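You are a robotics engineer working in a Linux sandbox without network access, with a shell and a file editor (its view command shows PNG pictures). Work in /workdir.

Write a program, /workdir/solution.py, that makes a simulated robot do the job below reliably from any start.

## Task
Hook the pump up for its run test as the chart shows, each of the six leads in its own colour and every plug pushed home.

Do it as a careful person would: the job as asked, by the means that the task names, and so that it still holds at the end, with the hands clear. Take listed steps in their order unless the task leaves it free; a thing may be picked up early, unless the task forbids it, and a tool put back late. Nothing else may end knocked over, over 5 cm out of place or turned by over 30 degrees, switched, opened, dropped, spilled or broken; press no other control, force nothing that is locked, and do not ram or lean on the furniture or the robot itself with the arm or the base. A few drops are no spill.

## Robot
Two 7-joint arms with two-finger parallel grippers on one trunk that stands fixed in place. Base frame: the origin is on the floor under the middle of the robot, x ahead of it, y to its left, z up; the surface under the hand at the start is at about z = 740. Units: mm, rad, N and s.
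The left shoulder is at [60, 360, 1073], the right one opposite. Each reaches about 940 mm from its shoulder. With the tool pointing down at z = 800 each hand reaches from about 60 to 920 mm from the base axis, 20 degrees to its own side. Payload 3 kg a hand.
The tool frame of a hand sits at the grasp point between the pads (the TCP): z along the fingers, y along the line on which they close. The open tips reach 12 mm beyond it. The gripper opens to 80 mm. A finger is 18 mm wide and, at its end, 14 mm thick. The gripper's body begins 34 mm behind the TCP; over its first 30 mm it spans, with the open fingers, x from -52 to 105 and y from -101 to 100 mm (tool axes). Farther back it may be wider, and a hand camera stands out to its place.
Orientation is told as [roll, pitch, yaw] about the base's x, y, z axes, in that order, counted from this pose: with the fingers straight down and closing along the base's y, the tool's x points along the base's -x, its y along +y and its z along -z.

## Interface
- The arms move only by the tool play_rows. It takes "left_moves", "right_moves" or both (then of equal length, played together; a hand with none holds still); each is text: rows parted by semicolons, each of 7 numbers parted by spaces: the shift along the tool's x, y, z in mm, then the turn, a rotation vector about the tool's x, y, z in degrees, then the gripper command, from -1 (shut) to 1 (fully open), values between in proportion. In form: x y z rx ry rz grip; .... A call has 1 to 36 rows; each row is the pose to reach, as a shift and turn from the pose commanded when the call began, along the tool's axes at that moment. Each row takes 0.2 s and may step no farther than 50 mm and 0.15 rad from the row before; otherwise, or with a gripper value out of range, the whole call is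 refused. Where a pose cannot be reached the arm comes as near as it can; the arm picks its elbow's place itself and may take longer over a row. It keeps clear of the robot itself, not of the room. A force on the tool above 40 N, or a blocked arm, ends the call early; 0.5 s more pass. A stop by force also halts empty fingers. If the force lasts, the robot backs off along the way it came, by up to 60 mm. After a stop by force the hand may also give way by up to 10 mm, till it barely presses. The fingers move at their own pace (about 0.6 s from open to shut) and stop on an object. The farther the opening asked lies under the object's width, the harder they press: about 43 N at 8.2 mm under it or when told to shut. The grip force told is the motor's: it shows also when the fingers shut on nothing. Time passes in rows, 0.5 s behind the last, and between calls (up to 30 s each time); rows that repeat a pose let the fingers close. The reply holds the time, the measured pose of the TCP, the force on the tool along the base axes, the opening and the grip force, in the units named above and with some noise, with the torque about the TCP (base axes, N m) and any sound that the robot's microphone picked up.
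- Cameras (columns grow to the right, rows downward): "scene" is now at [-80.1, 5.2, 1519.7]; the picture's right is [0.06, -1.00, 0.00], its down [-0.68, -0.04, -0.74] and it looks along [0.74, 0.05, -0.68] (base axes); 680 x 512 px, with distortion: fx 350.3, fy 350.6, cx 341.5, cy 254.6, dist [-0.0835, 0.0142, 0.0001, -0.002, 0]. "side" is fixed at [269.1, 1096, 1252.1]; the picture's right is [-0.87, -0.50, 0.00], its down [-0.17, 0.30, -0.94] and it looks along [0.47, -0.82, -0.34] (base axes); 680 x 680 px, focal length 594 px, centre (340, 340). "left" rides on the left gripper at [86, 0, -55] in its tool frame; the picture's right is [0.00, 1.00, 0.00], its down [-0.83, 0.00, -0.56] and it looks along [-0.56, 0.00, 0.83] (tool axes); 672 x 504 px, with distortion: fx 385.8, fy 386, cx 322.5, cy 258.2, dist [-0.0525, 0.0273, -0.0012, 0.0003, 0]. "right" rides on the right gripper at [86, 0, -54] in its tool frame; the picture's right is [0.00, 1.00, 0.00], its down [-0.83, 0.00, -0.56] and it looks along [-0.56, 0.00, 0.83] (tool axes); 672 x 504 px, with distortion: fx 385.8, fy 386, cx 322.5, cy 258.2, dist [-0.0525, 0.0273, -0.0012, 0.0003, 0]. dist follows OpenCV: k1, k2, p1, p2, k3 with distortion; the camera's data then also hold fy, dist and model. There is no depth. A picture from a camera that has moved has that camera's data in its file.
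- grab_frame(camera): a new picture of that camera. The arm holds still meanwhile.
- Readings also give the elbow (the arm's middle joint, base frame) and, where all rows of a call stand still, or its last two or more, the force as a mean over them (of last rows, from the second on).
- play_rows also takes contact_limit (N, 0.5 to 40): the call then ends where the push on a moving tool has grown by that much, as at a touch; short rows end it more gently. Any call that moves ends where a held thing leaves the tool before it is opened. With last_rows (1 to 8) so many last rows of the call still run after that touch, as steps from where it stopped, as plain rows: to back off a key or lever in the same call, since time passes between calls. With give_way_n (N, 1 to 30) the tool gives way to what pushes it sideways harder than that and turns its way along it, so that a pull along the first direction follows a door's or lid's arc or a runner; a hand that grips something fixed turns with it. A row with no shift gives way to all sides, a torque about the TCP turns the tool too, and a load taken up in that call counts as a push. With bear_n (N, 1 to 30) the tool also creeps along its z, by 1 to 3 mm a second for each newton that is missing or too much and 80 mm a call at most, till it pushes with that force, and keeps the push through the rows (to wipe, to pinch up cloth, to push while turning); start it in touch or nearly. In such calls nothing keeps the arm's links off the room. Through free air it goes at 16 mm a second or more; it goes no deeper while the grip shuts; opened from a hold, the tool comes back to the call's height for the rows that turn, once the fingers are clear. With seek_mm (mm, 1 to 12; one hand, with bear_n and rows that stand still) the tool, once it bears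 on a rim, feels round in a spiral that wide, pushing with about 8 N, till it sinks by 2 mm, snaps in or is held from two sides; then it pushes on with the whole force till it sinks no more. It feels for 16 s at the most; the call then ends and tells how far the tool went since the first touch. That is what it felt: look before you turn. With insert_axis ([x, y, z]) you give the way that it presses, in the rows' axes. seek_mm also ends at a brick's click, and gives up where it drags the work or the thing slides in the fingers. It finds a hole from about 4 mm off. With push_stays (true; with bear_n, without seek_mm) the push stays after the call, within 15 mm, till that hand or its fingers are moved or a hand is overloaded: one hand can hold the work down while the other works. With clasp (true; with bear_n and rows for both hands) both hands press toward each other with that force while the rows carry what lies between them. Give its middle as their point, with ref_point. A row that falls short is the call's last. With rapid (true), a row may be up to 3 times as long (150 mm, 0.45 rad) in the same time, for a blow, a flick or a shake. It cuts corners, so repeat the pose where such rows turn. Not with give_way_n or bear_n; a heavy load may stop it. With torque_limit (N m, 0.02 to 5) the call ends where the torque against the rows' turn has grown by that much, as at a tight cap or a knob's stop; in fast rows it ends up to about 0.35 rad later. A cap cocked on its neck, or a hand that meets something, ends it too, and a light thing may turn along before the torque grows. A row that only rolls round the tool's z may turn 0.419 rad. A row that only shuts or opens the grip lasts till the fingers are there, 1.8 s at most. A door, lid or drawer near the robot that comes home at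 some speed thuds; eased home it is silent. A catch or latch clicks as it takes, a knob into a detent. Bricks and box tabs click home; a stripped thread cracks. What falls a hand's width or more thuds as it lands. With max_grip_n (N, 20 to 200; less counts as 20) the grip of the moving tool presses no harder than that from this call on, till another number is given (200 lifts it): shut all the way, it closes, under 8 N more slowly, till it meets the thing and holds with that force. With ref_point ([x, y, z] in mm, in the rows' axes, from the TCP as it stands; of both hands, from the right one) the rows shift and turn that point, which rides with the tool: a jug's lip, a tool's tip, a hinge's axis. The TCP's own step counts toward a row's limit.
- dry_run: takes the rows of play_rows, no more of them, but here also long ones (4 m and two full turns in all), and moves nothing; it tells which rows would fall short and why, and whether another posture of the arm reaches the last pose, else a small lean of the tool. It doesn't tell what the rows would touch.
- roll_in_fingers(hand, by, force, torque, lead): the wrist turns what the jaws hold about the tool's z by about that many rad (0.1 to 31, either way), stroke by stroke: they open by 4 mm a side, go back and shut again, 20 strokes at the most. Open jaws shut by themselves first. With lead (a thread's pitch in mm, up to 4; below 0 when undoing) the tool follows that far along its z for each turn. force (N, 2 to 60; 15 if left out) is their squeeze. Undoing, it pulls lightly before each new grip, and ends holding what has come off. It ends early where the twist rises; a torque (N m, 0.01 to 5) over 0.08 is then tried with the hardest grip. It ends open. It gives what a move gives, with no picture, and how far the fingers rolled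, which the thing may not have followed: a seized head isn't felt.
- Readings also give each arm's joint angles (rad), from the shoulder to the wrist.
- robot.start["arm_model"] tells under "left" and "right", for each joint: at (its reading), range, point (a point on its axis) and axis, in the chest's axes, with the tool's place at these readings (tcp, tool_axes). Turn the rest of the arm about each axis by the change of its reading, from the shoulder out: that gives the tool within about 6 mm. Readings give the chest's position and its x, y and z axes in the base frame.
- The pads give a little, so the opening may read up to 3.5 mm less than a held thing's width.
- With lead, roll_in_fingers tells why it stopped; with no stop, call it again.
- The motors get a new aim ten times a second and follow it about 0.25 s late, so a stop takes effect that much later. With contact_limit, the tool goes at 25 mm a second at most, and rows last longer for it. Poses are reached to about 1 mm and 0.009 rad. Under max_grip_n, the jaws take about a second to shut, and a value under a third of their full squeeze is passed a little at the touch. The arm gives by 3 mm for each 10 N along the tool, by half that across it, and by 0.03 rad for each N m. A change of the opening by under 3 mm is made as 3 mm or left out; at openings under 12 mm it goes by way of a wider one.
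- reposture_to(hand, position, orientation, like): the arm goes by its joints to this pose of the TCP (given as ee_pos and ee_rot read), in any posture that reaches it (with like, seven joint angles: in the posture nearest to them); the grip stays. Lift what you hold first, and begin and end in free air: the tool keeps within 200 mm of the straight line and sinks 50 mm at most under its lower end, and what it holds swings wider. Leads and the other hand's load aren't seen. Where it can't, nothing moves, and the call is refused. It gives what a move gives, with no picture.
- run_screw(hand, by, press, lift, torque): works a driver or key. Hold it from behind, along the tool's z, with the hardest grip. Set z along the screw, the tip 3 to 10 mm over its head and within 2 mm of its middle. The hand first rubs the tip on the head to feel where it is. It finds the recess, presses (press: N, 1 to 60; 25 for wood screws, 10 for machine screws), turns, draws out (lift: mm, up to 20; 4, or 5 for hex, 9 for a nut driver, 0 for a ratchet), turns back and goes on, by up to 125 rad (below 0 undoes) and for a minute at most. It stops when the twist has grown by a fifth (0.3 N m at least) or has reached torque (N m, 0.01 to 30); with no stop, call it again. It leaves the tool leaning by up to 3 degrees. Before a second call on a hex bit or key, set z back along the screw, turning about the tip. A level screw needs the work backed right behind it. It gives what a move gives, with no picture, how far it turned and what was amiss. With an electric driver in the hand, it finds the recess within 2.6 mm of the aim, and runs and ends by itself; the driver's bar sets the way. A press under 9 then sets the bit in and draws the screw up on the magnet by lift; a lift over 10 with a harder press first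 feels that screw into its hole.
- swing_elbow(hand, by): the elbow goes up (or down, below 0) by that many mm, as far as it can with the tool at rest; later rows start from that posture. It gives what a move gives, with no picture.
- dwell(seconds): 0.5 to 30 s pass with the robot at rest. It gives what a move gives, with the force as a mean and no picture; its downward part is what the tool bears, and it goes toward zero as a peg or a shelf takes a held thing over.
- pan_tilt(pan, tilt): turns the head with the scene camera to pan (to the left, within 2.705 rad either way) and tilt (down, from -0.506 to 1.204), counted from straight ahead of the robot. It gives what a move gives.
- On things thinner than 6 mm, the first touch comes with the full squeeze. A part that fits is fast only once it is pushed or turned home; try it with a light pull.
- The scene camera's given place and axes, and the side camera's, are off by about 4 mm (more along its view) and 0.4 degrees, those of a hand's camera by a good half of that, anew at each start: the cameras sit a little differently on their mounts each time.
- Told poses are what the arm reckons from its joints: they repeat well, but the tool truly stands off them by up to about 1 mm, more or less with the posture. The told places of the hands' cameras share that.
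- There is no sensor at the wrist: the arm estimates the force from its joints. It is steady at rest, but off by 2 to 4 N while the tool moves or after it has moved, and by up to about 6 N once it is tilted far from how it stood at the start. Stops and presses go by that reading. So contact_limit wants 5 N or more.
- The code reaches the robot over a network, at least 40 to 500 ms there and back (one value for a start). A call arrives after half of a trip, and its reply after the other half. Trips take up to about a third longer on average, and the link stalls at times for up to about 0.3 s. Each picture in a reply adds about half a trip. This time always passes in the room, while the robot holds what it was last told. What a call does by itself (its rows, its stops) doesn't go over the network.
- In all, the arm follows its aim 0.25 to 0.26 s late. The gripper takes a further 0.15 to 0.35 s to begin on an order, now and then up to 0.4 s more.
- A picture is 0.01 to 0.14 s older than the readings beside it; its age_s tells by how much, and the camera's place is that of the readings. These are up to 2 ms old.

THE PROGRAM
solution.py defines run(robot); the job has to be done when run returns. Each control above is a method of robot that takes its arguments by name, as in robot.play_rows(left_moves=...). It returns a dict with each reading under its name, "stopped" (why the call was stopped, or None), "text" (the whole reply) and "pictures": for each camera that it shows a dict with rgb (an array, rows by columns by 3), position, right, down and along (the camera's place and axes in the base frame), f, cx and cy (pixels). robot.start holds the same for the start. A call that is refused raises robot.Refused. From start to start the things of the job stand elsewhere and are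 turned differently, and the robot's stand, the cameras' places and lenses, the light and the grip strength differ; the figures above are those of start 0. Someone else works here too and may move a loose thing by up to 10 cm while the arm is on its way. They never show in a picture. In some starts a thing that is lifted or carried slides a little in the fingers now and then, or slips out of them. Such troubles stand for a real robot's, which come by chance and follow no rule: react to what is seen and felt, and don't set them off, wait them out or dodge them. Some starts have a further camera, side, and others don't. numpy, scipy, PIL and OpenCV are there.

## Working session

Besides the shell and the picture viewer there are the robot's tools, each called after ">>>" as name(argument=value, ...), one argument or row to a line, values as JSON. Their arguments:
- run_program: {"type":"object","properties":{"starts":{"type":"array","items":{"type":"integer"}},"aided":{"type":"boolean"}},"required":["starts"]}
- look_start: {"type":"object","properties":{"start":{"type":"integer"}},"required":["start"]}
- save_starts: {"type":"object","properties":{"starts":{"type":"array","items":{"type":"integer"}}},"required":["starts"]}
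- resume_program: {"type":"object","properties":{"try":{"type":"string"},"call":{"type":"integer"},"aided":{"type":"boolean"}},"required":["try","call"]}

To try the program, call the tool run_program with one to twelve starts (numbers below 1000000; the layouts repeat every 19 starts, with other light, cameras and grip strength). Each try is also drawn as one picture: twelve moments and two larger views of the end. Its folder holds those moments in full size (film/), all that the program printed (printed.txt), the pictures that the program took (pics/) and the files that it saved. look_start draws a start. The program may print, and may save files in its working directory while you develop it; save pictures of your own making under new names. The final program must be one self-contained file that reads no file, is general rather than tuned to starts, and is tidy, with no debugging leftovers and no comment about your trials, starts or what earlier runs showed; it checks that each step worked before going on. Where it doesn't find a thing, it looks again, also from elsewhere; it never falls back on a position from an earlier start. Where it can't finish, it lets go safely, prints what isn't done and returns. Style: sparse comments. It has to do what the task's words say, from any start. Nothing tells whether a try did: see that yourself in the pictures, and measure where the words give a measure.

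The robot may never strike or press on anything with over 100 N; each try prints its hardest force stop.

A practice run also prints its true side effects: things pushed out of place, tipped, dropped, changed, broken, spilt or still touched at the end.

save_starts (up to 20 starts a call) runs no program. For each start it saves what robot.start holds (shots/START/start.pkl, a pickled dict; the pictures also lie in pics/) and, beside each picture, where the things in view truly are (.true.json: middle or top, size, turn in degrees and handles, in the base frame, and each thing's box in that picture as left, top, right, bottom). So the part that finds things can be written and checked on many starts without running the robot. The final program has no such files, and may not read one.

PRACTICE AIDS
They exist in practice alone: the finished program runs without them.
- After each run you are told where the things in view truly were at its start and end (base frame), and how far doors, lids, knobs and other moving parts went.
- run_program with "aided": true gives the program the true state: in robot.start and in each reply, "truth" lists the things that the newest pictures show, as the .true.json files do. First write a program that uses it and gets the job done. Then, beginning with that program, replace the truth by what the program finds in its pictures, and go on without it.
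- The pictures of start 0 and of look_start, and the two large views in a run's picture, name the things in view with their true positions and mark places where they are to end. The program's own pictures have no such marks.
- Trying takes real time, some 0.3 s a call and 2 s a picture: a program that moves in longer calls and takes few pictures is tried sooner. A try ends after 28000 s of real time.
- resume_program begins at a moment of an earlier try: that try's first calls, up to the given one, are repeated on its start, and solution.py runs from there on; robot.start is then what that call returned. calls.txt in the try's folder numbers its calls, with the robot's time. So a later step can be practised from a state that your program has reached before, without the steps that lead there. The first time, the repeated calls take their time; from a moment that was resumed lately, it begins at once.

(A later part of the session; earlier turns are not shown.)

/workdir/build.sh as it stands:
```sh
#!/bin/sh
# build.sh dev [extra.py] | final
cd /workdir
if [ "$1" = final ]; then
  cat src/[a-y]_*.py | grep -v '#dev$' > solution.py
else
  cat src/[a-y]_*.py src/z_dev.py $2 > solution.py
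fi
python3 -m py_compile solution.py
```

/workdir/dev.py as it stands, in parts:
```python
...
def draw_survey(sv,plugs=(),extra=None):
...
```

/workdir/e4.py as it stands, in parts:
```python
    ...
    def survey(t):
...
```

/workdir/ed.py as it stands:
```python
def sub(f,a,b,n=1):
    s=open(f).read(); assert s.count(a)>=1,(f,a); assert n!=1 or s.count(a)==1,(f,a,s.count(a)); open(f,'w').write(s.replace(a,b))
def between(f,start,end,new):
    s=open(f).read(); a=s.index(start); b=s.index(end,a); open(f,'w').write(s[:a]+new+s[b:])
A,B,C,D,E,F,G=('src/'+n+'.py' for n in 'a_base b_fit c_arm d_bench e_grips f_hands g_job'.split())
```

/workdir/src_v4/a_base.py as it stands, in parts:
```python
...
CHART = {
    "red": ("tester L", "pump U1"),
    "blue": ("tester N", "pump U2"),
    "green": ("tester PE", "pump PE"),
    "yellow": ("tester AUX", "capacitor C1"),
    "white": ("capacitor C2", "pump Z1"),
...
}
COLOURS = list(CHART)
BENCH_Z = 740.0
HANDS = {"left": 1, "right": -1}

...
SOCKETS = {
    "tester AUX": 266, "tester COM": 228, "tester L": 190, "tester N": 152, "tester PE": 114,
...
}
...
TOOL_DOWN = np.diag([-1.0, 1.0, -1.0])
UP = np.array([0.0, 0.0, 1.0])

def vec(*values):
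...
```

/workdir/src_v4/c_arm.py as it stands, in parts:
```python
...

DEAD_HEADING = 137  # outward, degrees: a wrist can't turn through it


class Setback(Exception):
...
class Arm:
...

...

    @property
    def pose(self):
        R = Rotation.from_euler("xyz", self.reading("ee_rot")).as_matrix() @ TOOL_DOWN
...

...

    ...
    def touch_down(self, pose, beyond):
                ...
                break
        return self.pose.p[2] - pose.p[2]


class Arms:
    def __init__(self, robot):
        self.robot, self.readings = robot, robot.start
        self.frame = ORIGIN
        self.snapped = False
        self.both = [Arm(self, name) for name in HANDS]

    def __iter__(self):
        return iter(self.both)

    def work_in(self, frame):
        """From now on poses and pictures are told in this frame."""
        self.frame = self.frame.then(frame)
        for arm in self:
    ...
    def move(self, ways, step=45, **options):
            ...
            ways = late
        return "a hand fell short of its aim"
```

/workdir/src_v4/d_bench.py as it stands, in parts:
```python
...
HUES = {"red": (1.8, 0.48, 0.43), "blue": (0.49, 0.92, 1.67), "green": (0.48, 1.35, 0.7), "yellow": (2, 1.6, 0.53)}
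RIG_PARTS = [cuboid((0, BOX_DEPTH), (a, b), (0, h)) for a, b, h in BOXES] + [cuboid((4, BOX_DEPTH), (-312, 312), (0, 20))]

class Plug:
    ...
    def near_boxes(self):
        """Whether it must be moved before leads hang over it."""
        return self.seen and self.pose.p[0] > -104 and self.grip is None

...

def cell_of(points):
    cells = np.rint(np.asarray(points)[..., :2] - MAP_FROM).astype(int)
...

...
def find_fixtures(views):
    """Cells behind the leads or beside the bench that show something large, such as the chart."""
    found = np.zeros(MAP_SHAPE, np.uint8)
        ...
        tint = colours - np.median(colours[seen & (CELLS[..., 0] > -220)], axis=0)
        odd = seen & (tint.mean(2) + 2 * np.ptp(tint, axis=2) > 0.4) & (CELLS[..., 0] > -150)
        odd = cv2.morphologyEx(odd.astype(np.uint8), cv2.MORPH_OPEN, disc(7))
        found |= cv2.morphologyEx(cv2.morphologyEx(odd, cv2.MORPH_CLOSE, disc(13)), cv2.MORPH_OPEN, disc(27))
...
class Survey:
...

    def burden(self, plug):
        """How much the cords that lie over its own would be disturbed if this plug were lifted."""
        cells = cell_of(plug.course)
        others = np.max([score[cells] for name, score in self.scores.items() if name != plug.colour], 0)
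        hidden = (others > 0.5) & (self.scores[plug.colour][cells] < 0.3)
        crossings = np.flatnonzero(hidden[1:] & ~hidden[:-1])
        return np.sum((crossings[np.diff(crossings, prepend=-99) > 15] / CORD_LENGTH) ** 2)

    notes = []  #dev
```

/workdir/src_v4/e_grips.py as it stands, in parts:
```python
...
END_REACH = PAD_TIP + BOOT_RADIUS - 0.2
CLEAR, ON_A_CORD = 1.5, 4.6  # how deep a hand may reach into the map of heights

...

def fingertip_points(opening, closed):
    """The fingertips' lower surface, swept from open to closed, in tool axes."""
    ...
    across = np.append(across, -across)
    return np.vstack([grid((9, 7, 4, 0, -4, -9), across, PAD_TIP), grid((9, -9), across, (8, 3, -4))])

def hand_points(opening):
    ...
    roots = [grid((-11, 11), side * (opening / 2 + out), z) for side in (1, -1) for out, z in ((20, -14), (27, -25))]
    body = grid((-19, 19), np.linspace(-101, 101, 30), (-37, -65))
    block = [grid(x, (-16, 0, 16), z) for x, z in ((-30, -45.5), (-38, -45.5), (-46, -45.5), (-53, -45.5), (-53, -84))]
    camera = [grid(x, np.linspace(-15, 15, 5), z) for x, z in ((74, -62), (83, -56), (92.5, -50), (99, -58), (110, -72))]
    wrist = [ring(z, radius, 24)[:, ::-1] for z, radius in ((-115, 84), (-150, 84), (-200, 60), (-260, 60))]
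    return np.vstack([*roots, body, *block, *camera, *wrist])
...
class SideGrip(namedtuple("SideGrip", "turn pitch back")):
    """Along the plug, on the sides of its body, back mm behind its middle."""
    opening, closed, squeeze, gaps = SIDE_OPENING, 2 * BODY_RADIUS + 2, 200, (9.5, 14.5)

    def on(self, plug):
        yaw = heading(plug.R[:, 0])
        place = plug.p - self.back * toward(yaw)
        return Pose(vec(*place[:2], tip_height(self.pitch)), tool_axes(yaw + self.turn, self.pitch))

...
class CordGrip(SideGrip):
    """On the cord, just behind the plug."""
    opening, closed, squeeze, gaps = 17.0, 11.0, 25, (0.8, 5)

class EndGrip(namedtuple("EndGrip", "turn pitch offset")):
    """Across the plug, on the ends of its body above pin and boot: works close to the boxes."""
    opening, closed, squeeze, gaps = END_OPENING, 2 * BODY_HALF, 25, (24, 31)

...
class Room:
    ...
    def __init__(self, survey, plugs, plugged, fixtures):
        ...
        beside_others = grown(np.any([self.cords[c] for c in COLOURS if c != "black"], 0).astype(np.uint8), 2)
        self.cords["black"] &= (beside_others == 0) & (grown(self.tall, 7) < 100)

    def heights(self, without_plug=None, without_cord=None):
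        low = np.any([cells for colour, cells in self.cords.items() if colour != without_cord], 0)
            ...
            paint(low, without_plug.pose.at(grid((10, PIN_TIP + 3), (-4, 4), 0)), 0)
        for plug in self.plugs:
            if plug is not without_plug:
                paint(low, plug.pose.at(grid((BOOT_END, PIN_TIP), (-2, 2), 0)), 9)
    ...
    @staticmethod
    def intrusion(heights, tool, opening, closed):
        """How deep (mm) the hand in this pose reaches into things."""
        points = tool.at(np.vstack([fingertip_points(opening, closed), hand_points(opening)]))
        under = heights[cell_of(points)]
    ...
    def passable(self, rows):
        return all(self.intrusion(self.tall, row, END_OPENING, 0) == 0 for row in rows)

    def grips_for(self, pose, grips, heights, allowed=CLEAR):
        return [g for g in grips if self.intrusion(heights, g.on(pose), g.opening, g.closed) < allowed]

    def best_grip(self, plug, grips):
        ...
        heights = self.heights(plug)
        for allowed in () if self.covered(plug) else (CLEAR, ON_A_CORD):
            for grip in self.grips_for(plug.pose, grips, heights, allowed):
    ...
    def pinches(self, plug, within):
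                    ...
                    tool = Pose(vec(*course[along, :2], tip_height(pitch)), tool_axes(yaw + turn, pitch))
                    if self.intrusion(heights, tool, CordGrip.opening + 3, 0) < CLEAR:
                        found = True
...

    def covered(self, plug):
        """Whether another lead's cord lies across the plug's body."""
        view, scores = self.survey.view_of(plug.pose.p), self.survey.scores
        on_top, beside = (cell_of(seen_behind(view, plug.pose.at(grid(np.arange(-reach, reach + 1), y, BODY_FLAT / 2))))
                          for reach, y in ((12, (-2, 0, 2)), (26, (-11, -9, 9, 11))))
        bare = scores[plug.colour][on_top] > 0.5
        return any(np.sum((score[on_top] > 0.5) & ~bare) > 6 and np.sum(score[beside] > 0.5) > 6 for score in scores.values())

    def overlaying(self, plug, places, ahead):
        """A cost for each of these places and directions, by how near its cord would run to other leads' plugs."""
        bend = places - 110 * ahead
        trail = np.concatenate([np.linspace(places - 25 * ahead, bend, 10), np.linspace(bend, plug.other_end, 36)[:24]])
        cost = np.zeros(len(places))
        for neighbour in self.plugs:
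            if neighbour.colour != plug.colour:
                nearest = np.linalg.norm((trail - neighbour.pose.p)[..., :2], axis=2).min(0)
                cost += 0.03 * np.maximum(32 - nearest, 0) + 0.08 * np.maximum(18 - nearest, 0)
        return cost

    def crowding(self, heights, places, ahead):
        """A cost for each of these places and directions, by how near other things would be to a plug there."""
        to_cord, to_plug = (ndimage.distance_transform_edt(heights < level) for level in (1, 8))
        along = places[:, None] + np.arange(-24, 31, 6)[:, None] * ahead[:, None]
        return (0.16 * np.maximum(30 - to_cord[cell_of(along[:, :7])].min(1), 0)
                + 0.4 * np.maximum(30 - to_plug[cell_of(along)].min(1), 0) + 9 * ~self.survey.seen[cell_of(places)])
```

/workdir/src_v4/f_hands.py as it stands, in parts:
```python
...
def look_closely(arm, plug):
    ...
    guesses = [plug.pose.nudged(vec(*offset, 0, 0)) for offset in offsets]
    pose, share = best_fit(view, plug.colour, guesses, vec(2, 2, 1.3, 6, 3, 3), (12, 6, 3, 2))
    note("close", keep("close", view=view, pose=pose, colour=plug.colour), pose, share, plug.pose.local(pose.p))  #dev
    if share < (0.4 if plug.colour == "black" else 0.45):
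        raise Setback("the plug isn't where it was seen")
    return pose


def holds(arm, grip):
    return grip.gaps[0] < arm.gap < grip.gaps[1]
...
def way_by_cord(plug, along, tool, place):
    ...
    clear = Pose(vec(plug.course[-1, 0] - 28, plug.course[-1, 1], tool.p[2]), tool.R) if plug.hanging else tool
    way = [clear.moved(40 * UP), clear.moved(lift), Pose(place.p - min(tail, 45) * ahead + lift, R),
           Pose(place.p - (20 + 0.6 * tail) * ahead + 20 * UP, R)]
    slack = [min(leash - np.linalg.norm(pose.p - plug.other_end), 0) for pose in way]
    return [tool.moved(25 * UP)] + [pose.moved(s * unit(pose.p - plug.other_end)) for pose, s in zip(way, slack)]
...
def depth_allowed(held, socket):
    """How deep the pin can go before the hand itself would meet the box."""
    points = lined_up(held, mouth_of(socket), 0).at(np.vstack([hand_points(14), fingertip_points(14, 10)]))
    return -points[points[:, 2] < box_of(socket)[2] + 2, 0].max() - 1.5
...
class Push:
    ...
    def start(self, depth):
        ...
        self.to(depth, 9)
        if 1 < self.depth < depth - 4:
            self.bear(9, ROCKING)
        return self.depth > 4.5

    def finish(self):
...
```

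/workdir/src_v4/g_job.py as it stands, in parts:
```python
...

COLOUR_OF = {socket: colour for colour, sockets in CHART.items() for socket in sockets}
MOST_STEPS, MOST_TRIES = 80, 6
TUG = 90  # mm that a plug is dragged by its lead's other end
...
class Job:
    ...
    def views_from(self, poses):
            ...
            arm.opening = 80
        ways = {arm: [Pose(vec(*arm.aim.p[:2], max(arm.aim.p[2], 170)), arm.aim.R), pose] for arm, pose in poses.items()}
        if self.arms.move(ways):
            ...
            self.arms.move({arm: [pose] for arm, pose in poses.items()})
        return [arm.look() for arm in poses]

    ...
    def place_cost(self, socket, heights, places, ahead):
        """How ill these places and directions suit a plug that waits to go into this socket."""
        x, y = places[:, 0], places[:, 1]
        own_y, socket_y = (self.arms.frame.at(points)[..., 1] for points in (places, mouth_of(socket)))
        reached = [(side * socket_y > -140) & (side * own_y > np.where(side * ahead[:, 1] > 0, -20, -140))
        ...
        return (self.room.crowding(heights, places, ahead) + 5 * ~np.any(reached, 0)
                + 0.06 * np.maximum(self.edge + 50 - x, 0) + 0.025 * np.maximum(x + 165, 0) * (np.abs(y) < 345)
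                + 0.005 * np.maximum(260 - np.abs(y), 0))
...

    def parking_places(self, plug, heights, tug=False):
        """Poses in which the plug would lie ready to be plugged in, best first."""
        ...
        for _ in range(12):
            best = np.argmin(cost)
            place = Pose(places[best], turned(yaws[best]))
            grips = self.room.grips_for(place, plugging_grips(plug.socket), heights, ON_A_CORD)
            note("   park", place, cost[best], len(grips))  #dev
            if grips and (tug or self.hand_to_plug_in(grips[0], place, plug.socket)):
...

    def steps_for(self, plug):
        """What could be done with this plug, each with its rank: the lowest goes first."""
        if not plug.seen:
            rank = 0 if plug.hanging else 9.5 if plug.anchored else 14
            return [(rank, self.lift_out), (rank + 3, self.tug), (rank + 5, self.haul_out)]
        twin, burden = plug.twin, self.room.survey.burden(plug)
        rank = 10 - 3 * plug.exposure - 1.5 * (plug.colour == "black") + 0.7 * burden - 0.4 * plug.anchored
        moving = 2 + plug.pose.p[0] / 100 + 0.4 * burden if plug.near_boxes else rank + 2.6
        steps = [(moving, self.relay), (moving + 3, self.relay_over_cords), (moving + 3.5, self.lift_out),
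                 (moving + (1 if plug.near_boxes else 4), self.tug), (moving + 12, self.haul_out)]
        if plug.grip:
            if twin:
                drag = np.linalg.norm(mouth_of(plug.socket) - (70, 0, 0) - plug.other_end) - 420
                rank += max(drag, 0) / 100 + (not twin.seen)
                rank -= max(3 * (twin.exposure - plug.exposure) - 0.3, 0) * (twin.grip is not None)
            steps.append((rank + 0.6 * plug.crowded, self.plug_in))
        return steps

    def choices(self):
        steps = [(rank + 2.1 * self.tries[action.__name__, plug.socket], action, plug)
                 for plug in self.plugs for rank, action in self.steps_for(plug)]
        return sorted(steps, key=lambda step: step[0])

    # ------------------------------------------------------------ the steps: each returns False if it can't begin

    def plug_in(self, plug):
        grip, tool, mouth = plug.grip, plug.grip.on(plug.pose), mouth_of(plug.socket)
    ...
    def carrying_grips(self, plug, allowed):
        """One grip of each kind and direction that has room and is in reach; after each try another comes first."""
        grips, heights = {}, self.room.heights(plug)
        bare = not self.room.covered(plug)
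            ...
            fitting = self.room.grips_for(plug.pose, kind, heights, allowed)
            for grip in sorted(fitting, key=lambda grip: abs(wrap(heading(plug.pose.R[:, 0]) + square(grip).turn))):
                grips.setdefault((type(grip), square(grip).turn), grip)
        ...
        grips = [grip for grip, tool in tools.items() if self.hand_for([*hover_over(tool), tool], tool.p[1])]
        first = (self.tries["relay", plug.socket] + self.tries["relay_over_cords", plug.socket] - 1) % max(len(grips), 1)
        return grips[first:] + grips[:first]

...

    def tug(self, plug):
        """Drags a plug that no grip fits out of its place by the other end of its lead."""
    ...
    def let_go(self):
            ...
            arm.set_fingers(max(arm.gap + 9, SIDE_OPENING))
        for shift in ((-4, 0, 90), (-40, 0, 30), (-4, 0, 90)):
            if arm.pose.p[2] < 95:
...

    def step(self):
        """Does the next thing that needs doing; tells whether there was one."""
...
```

View /workdir/v/a.png

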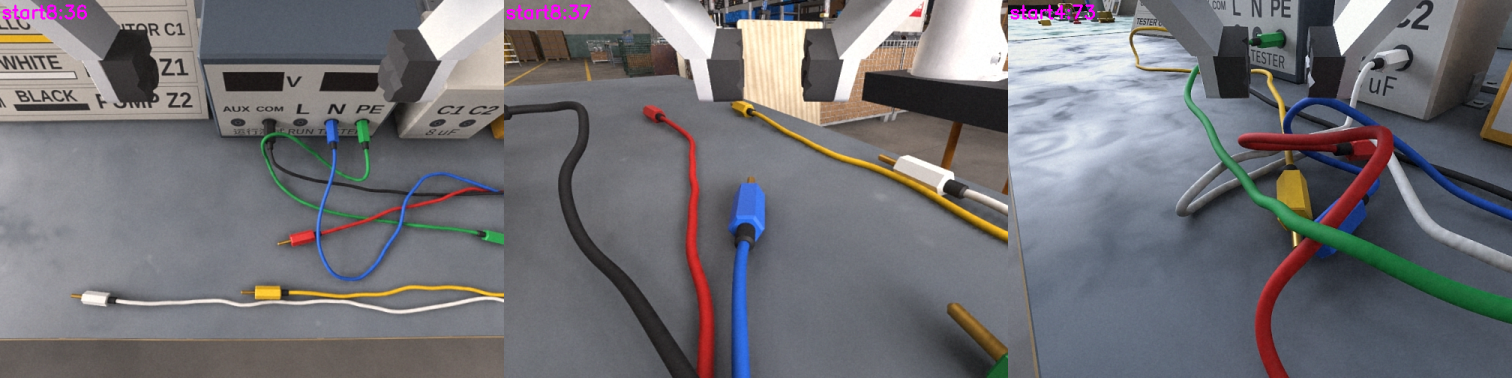

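```bash
cd /workdir && python - <<'E'
from ed import *
# ---- base
sub(A,'UP = np.array([0.0, 0.0, 1.0])','FORWARD, _, UP = np.eye(3)')
# ---- arm
sub(C,'''        return self.pose.p[2] - pose.p[2]

''','''        return self.pose.p[2] - pose.p[2]

    def come_clear(self):
        """Lifts the open hand from among the leads. A cord that clings to a pad is slackened and drawn off its tip."""
        self.aim = self.pose
        for back in (6, 45, 70, 20):
            if not self.move(self.aim.moved((-back, 0, max(230 - self.aim.p[2], 40))), step=15, contact_limit=14):
                return
            x, _, z = self.aim.p
            slack = self.aim.moved(25 * unit(vec(max(-60 - x, 0), 0, min(70 - z, 0))))
            self.move(slack, opening=max(self.opening, 50 * (z > 60)), contact_limit=14)
            if self.aim.p[2] > 80:
                tilt = Rotation.align_vectors([unit(vec(1.4, 0, -1))], [self.aim.R[:, 2]])[0].as_rotvec()
                self.move(self.aim.swung(self.aim.p, tilt), contact_limit=20)

''')
# ---- bench
between(D,'''    @property
    def exposure(self):''','def cell_of','''    def foreseen(self):
        """Roughly where the moved part of its cord will lie once it is plugged in, and how far that drags its twin."""
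        start, end = self.other_end * (1, 1, 0), vec(-38, SOCKETS[self.socket], 0)
        leaving = -FORWARD if self.anchored else unit(self.boot * (1, 1, 0) - start)
        t = np.linspace(0, 1, 30)[:, None]
        for share in range(0, 460, 10):
            kept = 0 if self.anchored else share
            first = start + kept * leaving
            swing = 20 + (share if self.anchored else 0.5 * min(np.linalg.norm(end - first), 250))
            course = first + (end - first) * t * t * (3 - 2 * t) + 3 * swing * t * (1 - t) * ((1 - t) * leaving - t * FORWARD)
            excess = kept + np.linalg.norm(np.diff(course, axis=0), axis=1).sum() - LAID_LENGTH
            if excess > 0:
                break
        return course, excess * leaving * (share == 0 and not self.anchored)


def exposure(places):
    """How surely other leads, once plugged in, would hem in a plug that lies here: from 0 to 2."""
    x, y = places[..., 0], np.abs(places[..., 1])
    return (1 - ramp(y, 150, 320)) * (0.6 + 0.4 * ramp(x, -215, -190)) + ramp(x, -165, -100) * (1 - ramp(y, 320, 380))


''')
sub(D,'RIG_PARTS = [','LAID_LENGTH = CORD_LENGTH - 25  # of a cord that hangs from a socket, as seen from above\nRIG_PARTS = [')
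sub(D,'''"""Cells behind the leads or beside the bench that show something large, such as the chart."""''','''"""Cells beside the boxes that show something large, such as the chart."""''')
sub(D,'''& (CELLS[..., 0] > -150)
''','''& (CELLS[..., 0] > -150) & (np.abs(CELLS[..., 1]) > 296)
''')
between(D,'    def burden(self, plug):','    notes = []','''    def burden(self, plug):
        """How much the loose leads that lie over its cord would be disturbed if this plug were lifted."""
        cells, load = cell_of(plug.course), 0
        for colour, score in self.scores.items():
            if colour != plug.colour:
                hidden = (score[cells] > 0.5) & (self.scores[plug.colour][cells] < 0.3)
                loose = sum(socket not in self.plugged for socket in CHART[colour])
                load += (0.3 + 0.35 * loose) * np.max(np.flatnonzero(hidden), initial=0) / CORD_LENGTH
        return load

''')
# ---- grips
sub(E,'CLEAR, ON_A_CORD = 1.5, 4.6  # how deep a hand may reach into the map of heights',
      'CLEAR, ON_A_CORD, THROUGH_CORDS = 1.5, 4.6, 8.2  # how deep a hand may reach into the map of heights\nALOFT = 8.0  # there, the height of cords that hang in the air or lie over a plug')
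between(E,'def fingertip_points','    return np.vstack([grid((9, 7','''def fingertip_points(opening):
    """The fingertips' lower surface and the space between them, in tool axes."""
    across = np.linspace(-1, 1, round(opening / 2 + FINGER_THICK)) * (opening / 2 + FINGER_THICK)
''')
sub(E,'np.linspace(-101, 101, 30)','np.linspace(-105, 105, 30)')
sub(E,'((-115, 84), (-150, 84),','((-115, 86), (-150, 86),')
sub(E,'opening, closed, squeeze, gaps = SIDE_OPENING, 2 * BODY_RADIUS + 2, 200, (9.5, 14.5)','opening, squeeze, gaps = SIDE_OPENING, 200, (9.5, 14.5)')
sub(E,'opening, closed, squeeze, gaps = 17.0, 11.0, 25, (0.8, 5)','opening, squeeze, gaps = 17.0, 25, (0.8, 5)')
sub(E,'opening, closed, squeeze, gaps = END_OPENING, 2 * BODY_HALF, 25, (24, 31)','opening, squeeze, gaps = END_OPENING, 25, (24, 31)')
sub(E,'''        yaw = heading(plug.R[:, 0])
        place = plug.p - self.back * toward(yaw)
        return Pose(vec(*place[:2], tip_height(self.pitch)), tool_axes(yaw + self.turn, self.pitch))''','''        x, y, z = plug.at((-self.back, 0, 0))
        raised = z - BODY_FLAT if z > 14 else 0
        return Pose(vec(x, y, tip_height(self.pitch) + raised), tool_axes(heading(plug.R[:, 0]) + self.turn, self.pitch))''')
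between(E,'    def heights(self','        for plug in self.plugs:\n            if plug is not without_plug','''        self.cord_heights = {colour: cells * np.float32(2 * CORD_RADIUS) for colour, cells in self.cords.items()}
        for socket in plugged:
            colour = COLOUR_OF[socket]
            hanging = self.cords[colour] & (np.linalg.norm(CELLS - mouth_of(socket), axis=2) < 135)
            self.cord_heights[colour][grown(hanging.astype(np.uint8), 1) > 0] = ALOFT

    def heights(self, without_plug=None, without_cord=None):
        low = np.max([heights for colour, heights in self.cord_heights.items() if colour != without_cord], 0)
        if without_plug:
            own = np.zeros(MAP_SHAPE, np.uint8)
            paint(own, footprint(without_plug.pose, 4), 1)
            low[(own > 0) & (self.cords[without_plug.colour] | self.cords["black"])] = 0
            paint(low, footprint(without_plug.pose, 1.5), 0)
            for x in self.covered(without_plug):
                paint(low, without_plug.pose.at(grid((x - 4, x + 4), (-12, 12), 0)), ALOFT)
''')
sub(E,'''(grown(self.tall, 7) < 100)

''','''(grown(self.tall, 7) < 100)
''')
sub(E,'def intrusion(heights, tool, opening, closed):','def intrusion(heights, tool, opening):')
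sub(E,'fingertip_points(opening, closed), hand','fingertip_points(opening), hand')
sub(E,'row, END_OPENING, 0)','row, END_OPENING)')
sub(E,'g.opening, g.closed)','g.opening)')
sub(E,'CordGrip.opening + 3, 0)','CordGrip.opening + 3)')
sub(E,'for allowed in () if self.covered(plug) else (CLEAR, ON_A_CORD):','for allowed in CLEAR, ON_A_CORD:')
between(E,'    def covered(self, plug):','    def overlaying','''    def covered(self, plug):
        """The places along a plug's body over which another lead's cord lies."""
        view, scores, along = self.survey.view_of(plug.pose.p), self.survey.scores, np.arange(-12, 13)
        on_top, beside = (cell_of(seen_behind(view, plug.pose.at(grid(x, y, BODY_FLAT / 2))))
                          for x, y in ((along, (-2, 0, 2)), (np.arange(-26, 27), (-11, -9, 9, 11))))
        places = set()
        for score in scores.values():
            over = (score[on_top] > 0.5) & (scores[plug.colour][on_top] <= 0.5)
            if over.sum() > 6 and np.sum(score[beside] > 0.5) > 6:
                places.update(along[over.reshape(-1, 3).any(1)])
        return places

    def harm(self, plug, course):
        """How many other plugs would be hemmed in by this one in its socket, with its cord on this course."""
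        if plug.anchored:
            course = np.vstack([course, course * (0.7, 1, 1)])
        harm = 0
        for neighbour in self.plugs:
            if neighbour.colour != plug.colour:
                nearest = np.linalg.norm((course - neighbour.pose.p)[:, :2], axis=1).min()
                x, y, _ = neighbour.pose.at((-25, 0, 0))
                harm += 1 - ramp(nearest, 12, 55) + 0.4 * (x > -157 and abs(y - SOCKETS[plug.socket]) < 40)
        return harm

''')
sub(E,'0.16 * np.maximum(30 - to_cord','0.11 * np.maximum(30 - to_cord')
# ---- hands
sub(F,'fingertip_points(14, 10)','fingertip_points(14)')
sub(F,'''    pose, share = best_fit(view, plug.colour, guesses, vec(2, 2, 1.3, 6, 3, 3), (12, 6, 3, 2))
''','''    pose, share = best_fit(view, plug.colour, guesses, vec(2, 2, 1.3, 6, 3, 3), (12, 6, 3, 2))
    if share < 0.45 and plug.colour != "black":
        tip = plug.pose.at((PIN_TIP, 0, 0))
        tail_up = [plug.pose.swung(tip, np.radians(tilt) * plug.pose.R[:, 1]).moved(ahead * plug.pose.R[:, 0] - 4 * UP)
                   for tilt in (18, 28, 38) for ahead in (-6, 0, 6)]
        pose, share = best_fit(view, plug.colour, tail_up, vec(3, 3, 2, 10, 5, 6), (14, 7, 3, 2))
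        share -= 0.1
''')
sub(F,'''    way = [clear.moved(40 * UP), clear.moved(lift), Pose(place.p - min(tail, 45) * ahead + lift, R),
           Pose(place.p - (20 + 0.6 * tail) * ahead + 20 * UP, R)]
''','''    landing = [Pose(place.p - (15 + back * tail) * ahead + height * lift + 20 * (1 - height) * UP, R)
               for back, height in ((0, 1), (0.55, 0.62), (0.9, 0))]
    way = [clear.moved(40 * UP), clear.moved(lift), *landing]
''')
sub(F,'''        if 1 < self.depth < depth - 4:
            self.bear(9, ROCKING)
        return self.depth > 4.5
''','''        stuck = self.depth
        if 1 < stuck < depth - 4:
            self.bear(9, ROCKING)
            return self.depth > max(4.5, stuck + 0.5)
        return stuck > 4.5
''')
# ---- job
sub(G,'COLOUR_OF = {socket: colour for colour, sockets in CHART.items() for socket in sockets}\n','')
sub(A,'COLOURS = list(CHART)\n','COLOURS = list(CHART)\nCOLOUR_OF = {socket: colour for colour, sockets in CHART.items() for socket in sockets}\n')
between(G,'        ways = {arm: [Pose(vec(*arm.aim.p[:2], max','        return [arm.look() for arm in poses]','''        for _ in range(3):
            stopped = self.arms.move({arm: [Pose(vec(*arm.aim.p[:2], max(arm.aim.p[2], 170)), arm.aim.R), pose]
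                                      for arm, pose in poses.items()})
            if not stopped:
                break
            for arm, pose in poses.items():
                if f"({arm.name} hand)" in stopped:
                    note("CLEAR", arm.name, arm.pose)  #dev
                    arm.come_clear()
                elif stopped == FELL_SHORT and not arm.is_at(pose):
                    note("UNTWIST", arm.name, arm.pose, pose)  #dev
                    arm.untwist(arm.rest)
''')
sub(C,'return "a hand fell short of its aim"','return FELL_SHORT')
sub(C,"can't turn through it\n","can't turn through it\nFELL_SHORT = \"a hand fell short of its aim\"\n")
between(G,'''                + 0.06 * np.maximum(self.edge + 50 - x, 0)''','    def parking_places','''                + 0.06 * np.maximum(self.edge + 50 - places[:, 0], 0) + 1.2 * exposure(places))

    def parking_costs(self, plug, heights, places, yaws, tug):
        here, ahead, twin = plug.pose.p, toward(yaws), plug.twin
        moved, turn = np.linalg.norm(places - here, axis=1), np.abs(wrap(yaws - heading(plug.pose.R[:, 0])))
        span, reach = np.linalg.norm((places - plug.other_end)[:, :2], axis=1), CORD_LENGTH + 20 - 50 * plug.anchored
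        drag = np.maximum(span - reach, 0)
        slack = np.maximum(min(np.linalg.norm(here - plug.other_end), reach - 10) - span, 0)
        cost = (self.place_cost(plug.socket, heights, places, ahead) + self.room.overlaying(plug, places, ahead)
                + 0.002 * moved + 0.008 * turn + 3 * ((moved < 40) & (turn < 30))
                + 1.5 * (np.sum(ahead * (places - plug.other_end), 1) < 0) + (slack / 55) ** 2)
        if tug:
            return cost + 0.1 * np.abs(drag - TUG)
        if not (twin and twin.seen):
            return cost + (1 if plug.anchored else 0.05) * drag
        dragged = twin.pose.p + drag[:, None] * unit(places - plug.other_end)
        return cost + 0.006 * drag + (drag / 100) ** 2 + 2 * exposure(dragged)

''')
sub(G,'''        x, y = places[:, 0], places[:, 1]
        own_y''','        own_y')
between(G,'    def steps_for(self, plug):','    # ------------------------------------------------------------ the steps','''    def steps_for(self, plug):
        """What could be done with this plug, each with its rank: the lowest goes first."""
        tugs = 2 * self.tries["tug", plug.socket]
        if not plug.seen:
            rank = 0 if plug.hanging else 9.5 if plug.anchored else 14
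            return [(rank, self.lift_out), (rank + 3 + tugs, self.tug), (rank + 5, self.haul_out)]
        twin, burden = plug.twin, self.room.survey.burden(plug)
        rank = 10 - 2 * exposure(plug.pose.p) + burden
        steps = []
        if plug.grip:
            course, drag = plug.foreseen()
            rank += 2 * self.room.harm(plug, course) + 0.6 * plug.crowded
            if twin:
                rank += 2 * (exposure(twin.pose.p + drag) - exposure(twin.pose.p)) + (np.linalg.norm(drag) / 150) ** 2
                rank += not twin.seen
            steps.append((rank, self.plug_in))
        rank = 1 + plug.pose.p[0] / 100 + 0.4 * burden if plug.near_boxes else rank + 2.6
        return steps + [(rank, self.relay), (rank + 2, self.relay_over_cords), (rank + 3 + tugs, self.tug),
                        (rank + 3.5, self.lift_out), (rank + 9, self.relay_through_cords), (rank + 12, self.haul_out)]

    def choices(self):
        steps = [(rank + 2.1 * self.tries[action.__name__, plug.socket], action, plug)
                 for plug in self.plugs for rank, action in self.steps_for(plug)]
        return sorted(steps, key=lambda step: step[0])

''')
between(G,'        grips, heights = {}, self.room.heights(plug)','            for grip in sorted(fitting','''        grips = {}
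        for kind in TOP_GRIPS, SKEW_GRIPS, END_GRIPS, CORD_GRIPS * (allowed == CLEAR):
            heights = self.room.heights(plug, plug.colour if kind == CORD_GRIPS else None)
            fitting = self.room.grips_for(plug.pose, kind, heights, allowed)
''')
sub(G,'''        first = (self.tries["relay", plug.socket] + self.tries["relay_over_cords", plug.socket] - 1) % max(len(grips), 1)
''','''        tried = sum(count for (name, socket), count in self.tries.items() if "relay" in name and socket == plug.socket)
        first = max(tried - 1, 0) % max(len(grips), 1)
''')
sub(G,'''    def tug(self, plug):''','''    def relay_through_cords(self, plug):
        return self.relay(plug, THROUGH_CORDS)

    def tug(self, plug):''')
between(G,'        for shift in ((-4, 0, 90), (-40','    def step(self)','''        arm.come_clear()

''')
E
grep -n "closed\|exposure" src/*.py | cut -c1-140; ./build.sh dev && python t_fake.py 018_start2 22 6
```

```text
src/d_bench.py:42:def exposure(places):
src/g_job.py:152:                + 0.06 * np.maximum(self.edge + 50 - places[:, 0], 0) + 1.2 * exposure(places))
src/g_job.py:168:        return cost + 0.006 * drag + (drag / 100) ** 2 + 2 * exposure(dragged)
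src/g_job.py:191:        rank = 10 - 2 * exposure(plug.pose.p) + burden
src/g_job.py:197:                rank += 2 * (exposure(twin.pose.p + drag) - exposure(twin.pose.p)) + (np.linalg.norm(drag) / 150) ** 2
survey 0.9969656467437744
choices 0.009926795959472656
1.1 relay blue [-66.0, -144.0, 6.0][-34.2, -0.0] pump U2
    -> False 0.1s dry 0
2.5 relay_over_cords red [-102.0, 29.0, 6.0][91.8, 0.0] tester L
    RELAY  red left [-102.0, 29.0, 6.0][91.8, 0.0] to [-131.0, 60.0, 6.0][84.0, -0.0] EndGrip(turn=-90, pitch=30, offset=4)
    -> began 0.3s dry 4
2.6 relay red [-102.0, 29.0, 6.0][91.8, 0.0] tester L
    RELAY  red left [-102.0, 29.0, 6.0][91.8, 0.0] to [-131.0, 60.0, 6.0][84.0, -0.0] EndGrip(turn=-90, pitch=30, offset=4)
    -> began 0.3s dry 3
3.1 relay_over_cords blue [-66.0, -144.0, 6.0][-34.2, -0.0] pump U2
    -> False 0.1s dry 0
3.5 tug red [-102.0, 29.0, 6.0][91.8, 0.0] tester L
    RELAY tug red right [-143.0, -518.0, 6.0][-81.3, -0.0] to [-125.0, -480.0, 6.0][-84.0, -0.0] SideGrip(turn=0, pitch=0, back=0)
    -> began 0.4s dry 8
4.0 lift_out red [-102.0, 29.0, 6.0][91.8, 0.0] tester L
    -> False 0.1s dry 0
```

```bash
cd /workdir && python - <<'E'
from ed import *
sub(G,'if plug.near_boxes else rank + 2.6\n','if plug.near_boxes else rank + (2.6 if plug.grip else 1.5)\n')
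sub(G,'return cost + 0.1 * np.abs(drag - TUG)','return np.where(drag > TUG / 2, cost + 0.1 * np.abs(drag - TUG), np.inf)')
sub(G,'''            best = np.argmin(cost)
''','''            best = np.argmin(cost)
            if np.isinf(cost[best]):
                return
''')
E
cat > t_rank.py <<'E'
from t_fake import *
from t_look import surveys
from t_pred import px
run=sys.argv[1]; a,b,c=map(int,sys.argv[2].split(':')); ims=[]
for n in surveys(run)[a:b:c]:
    j=job_at(run,n); j.tries.clear()
    im=draw_survey(j.room.survey,[])[70:350].copy()
    ch=j.choices(); best={}
    for r,act,p in ch: best.setdefault(p.socket,(r,act,p))
    for r,act,p in best.values():
        t=f'{r:.1f}'+('' if act.__name__=='plug_in' else 'R')+('c' if p.grip and p.crowded else '')+('!' if p.seen and j.room.covered(p) else '')
        q=px(p.pose.p); cv2.putText(im,t,(int(q[0])-20,int(q[1])-10),0,.55,(255,0,255),2)
    for r,act,p in ch[:1]:
        if act.__name__=='plug_in': cv2.polylines(im,[px(p.foreseen()[0])],False,(255,0,255),2)
    im=im[:,100:1180].copy(); cv2.putText(im,str(n),(5,20),0,.7,(255,255,255),2); ims.append(im)
while len(ims)%2: ims.append(ims[0]*0)
cv2.imwrite('v/a.png',cv2.resize(np.vstack([np.hstack(ims[i:i+2]) for i in range(0,len(ims),2)]),None,fx=.8,fy=.8,interpolation=cv2.INTER_AREA))
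E
python t_rank.py 018_start9 6:18:1
```

```text
(no output)
```

View /workdir/v/a.png

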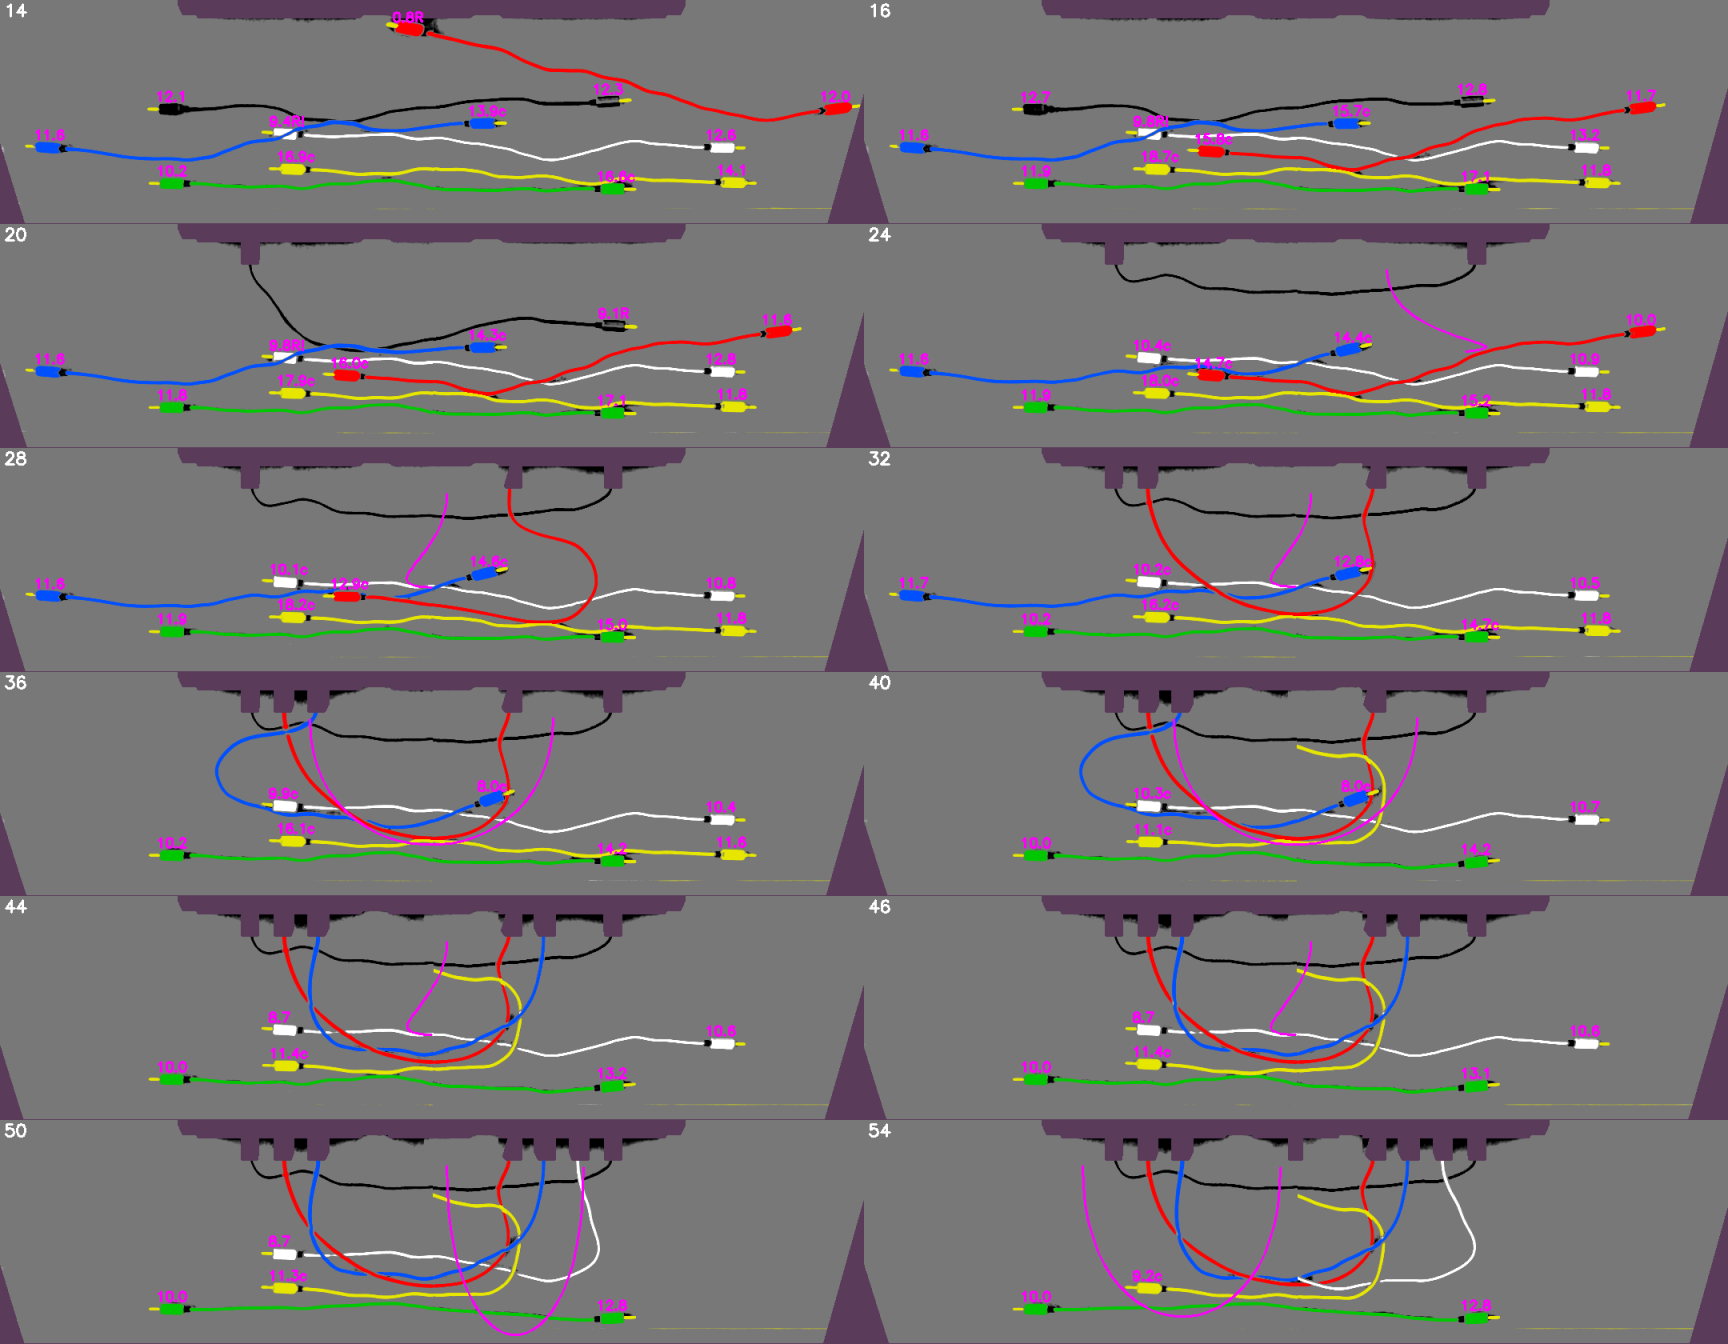

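```bash
cd /workdir && python - <<'E'
from ed import *
sub(E,'''                nearest = np.linalg.norm((course - neighbour.pose.p)[:, :2], axis=1).min()
                x, y, _ = neighbour.pose.at((-25, 0, 0))
                harm += 1 - ramp(nearest, 12, 55) + 0.4 * (x > -157 and abs(y - SOCKETS[plug.socket]) < 40)
''','''                now, then = (np.linalg.norm((run - neighbour.pose.p)[:, :2], axis=1).min(initial=99)
                             for run in (plug.course, course))
                x, y, _ = neighbour.pose.at((-25, 0, 0))
                harm += max(ramp(now, 12, 55) - ramp(then, 12, 55), 0) + 0.4 * (x > -157 and abs(y - SOCKETS[plug.socket]) < 40)
''')
sub(E,'np.linspace(-105, 105, 30)','np.linspace(-104, 104, 30)')
sub(D,'self.pose.p[0] > -104','self.pose.p[0] > -107')
E
python t_rank.py 018_start8 3:15:1
```

```text
(no output)
```

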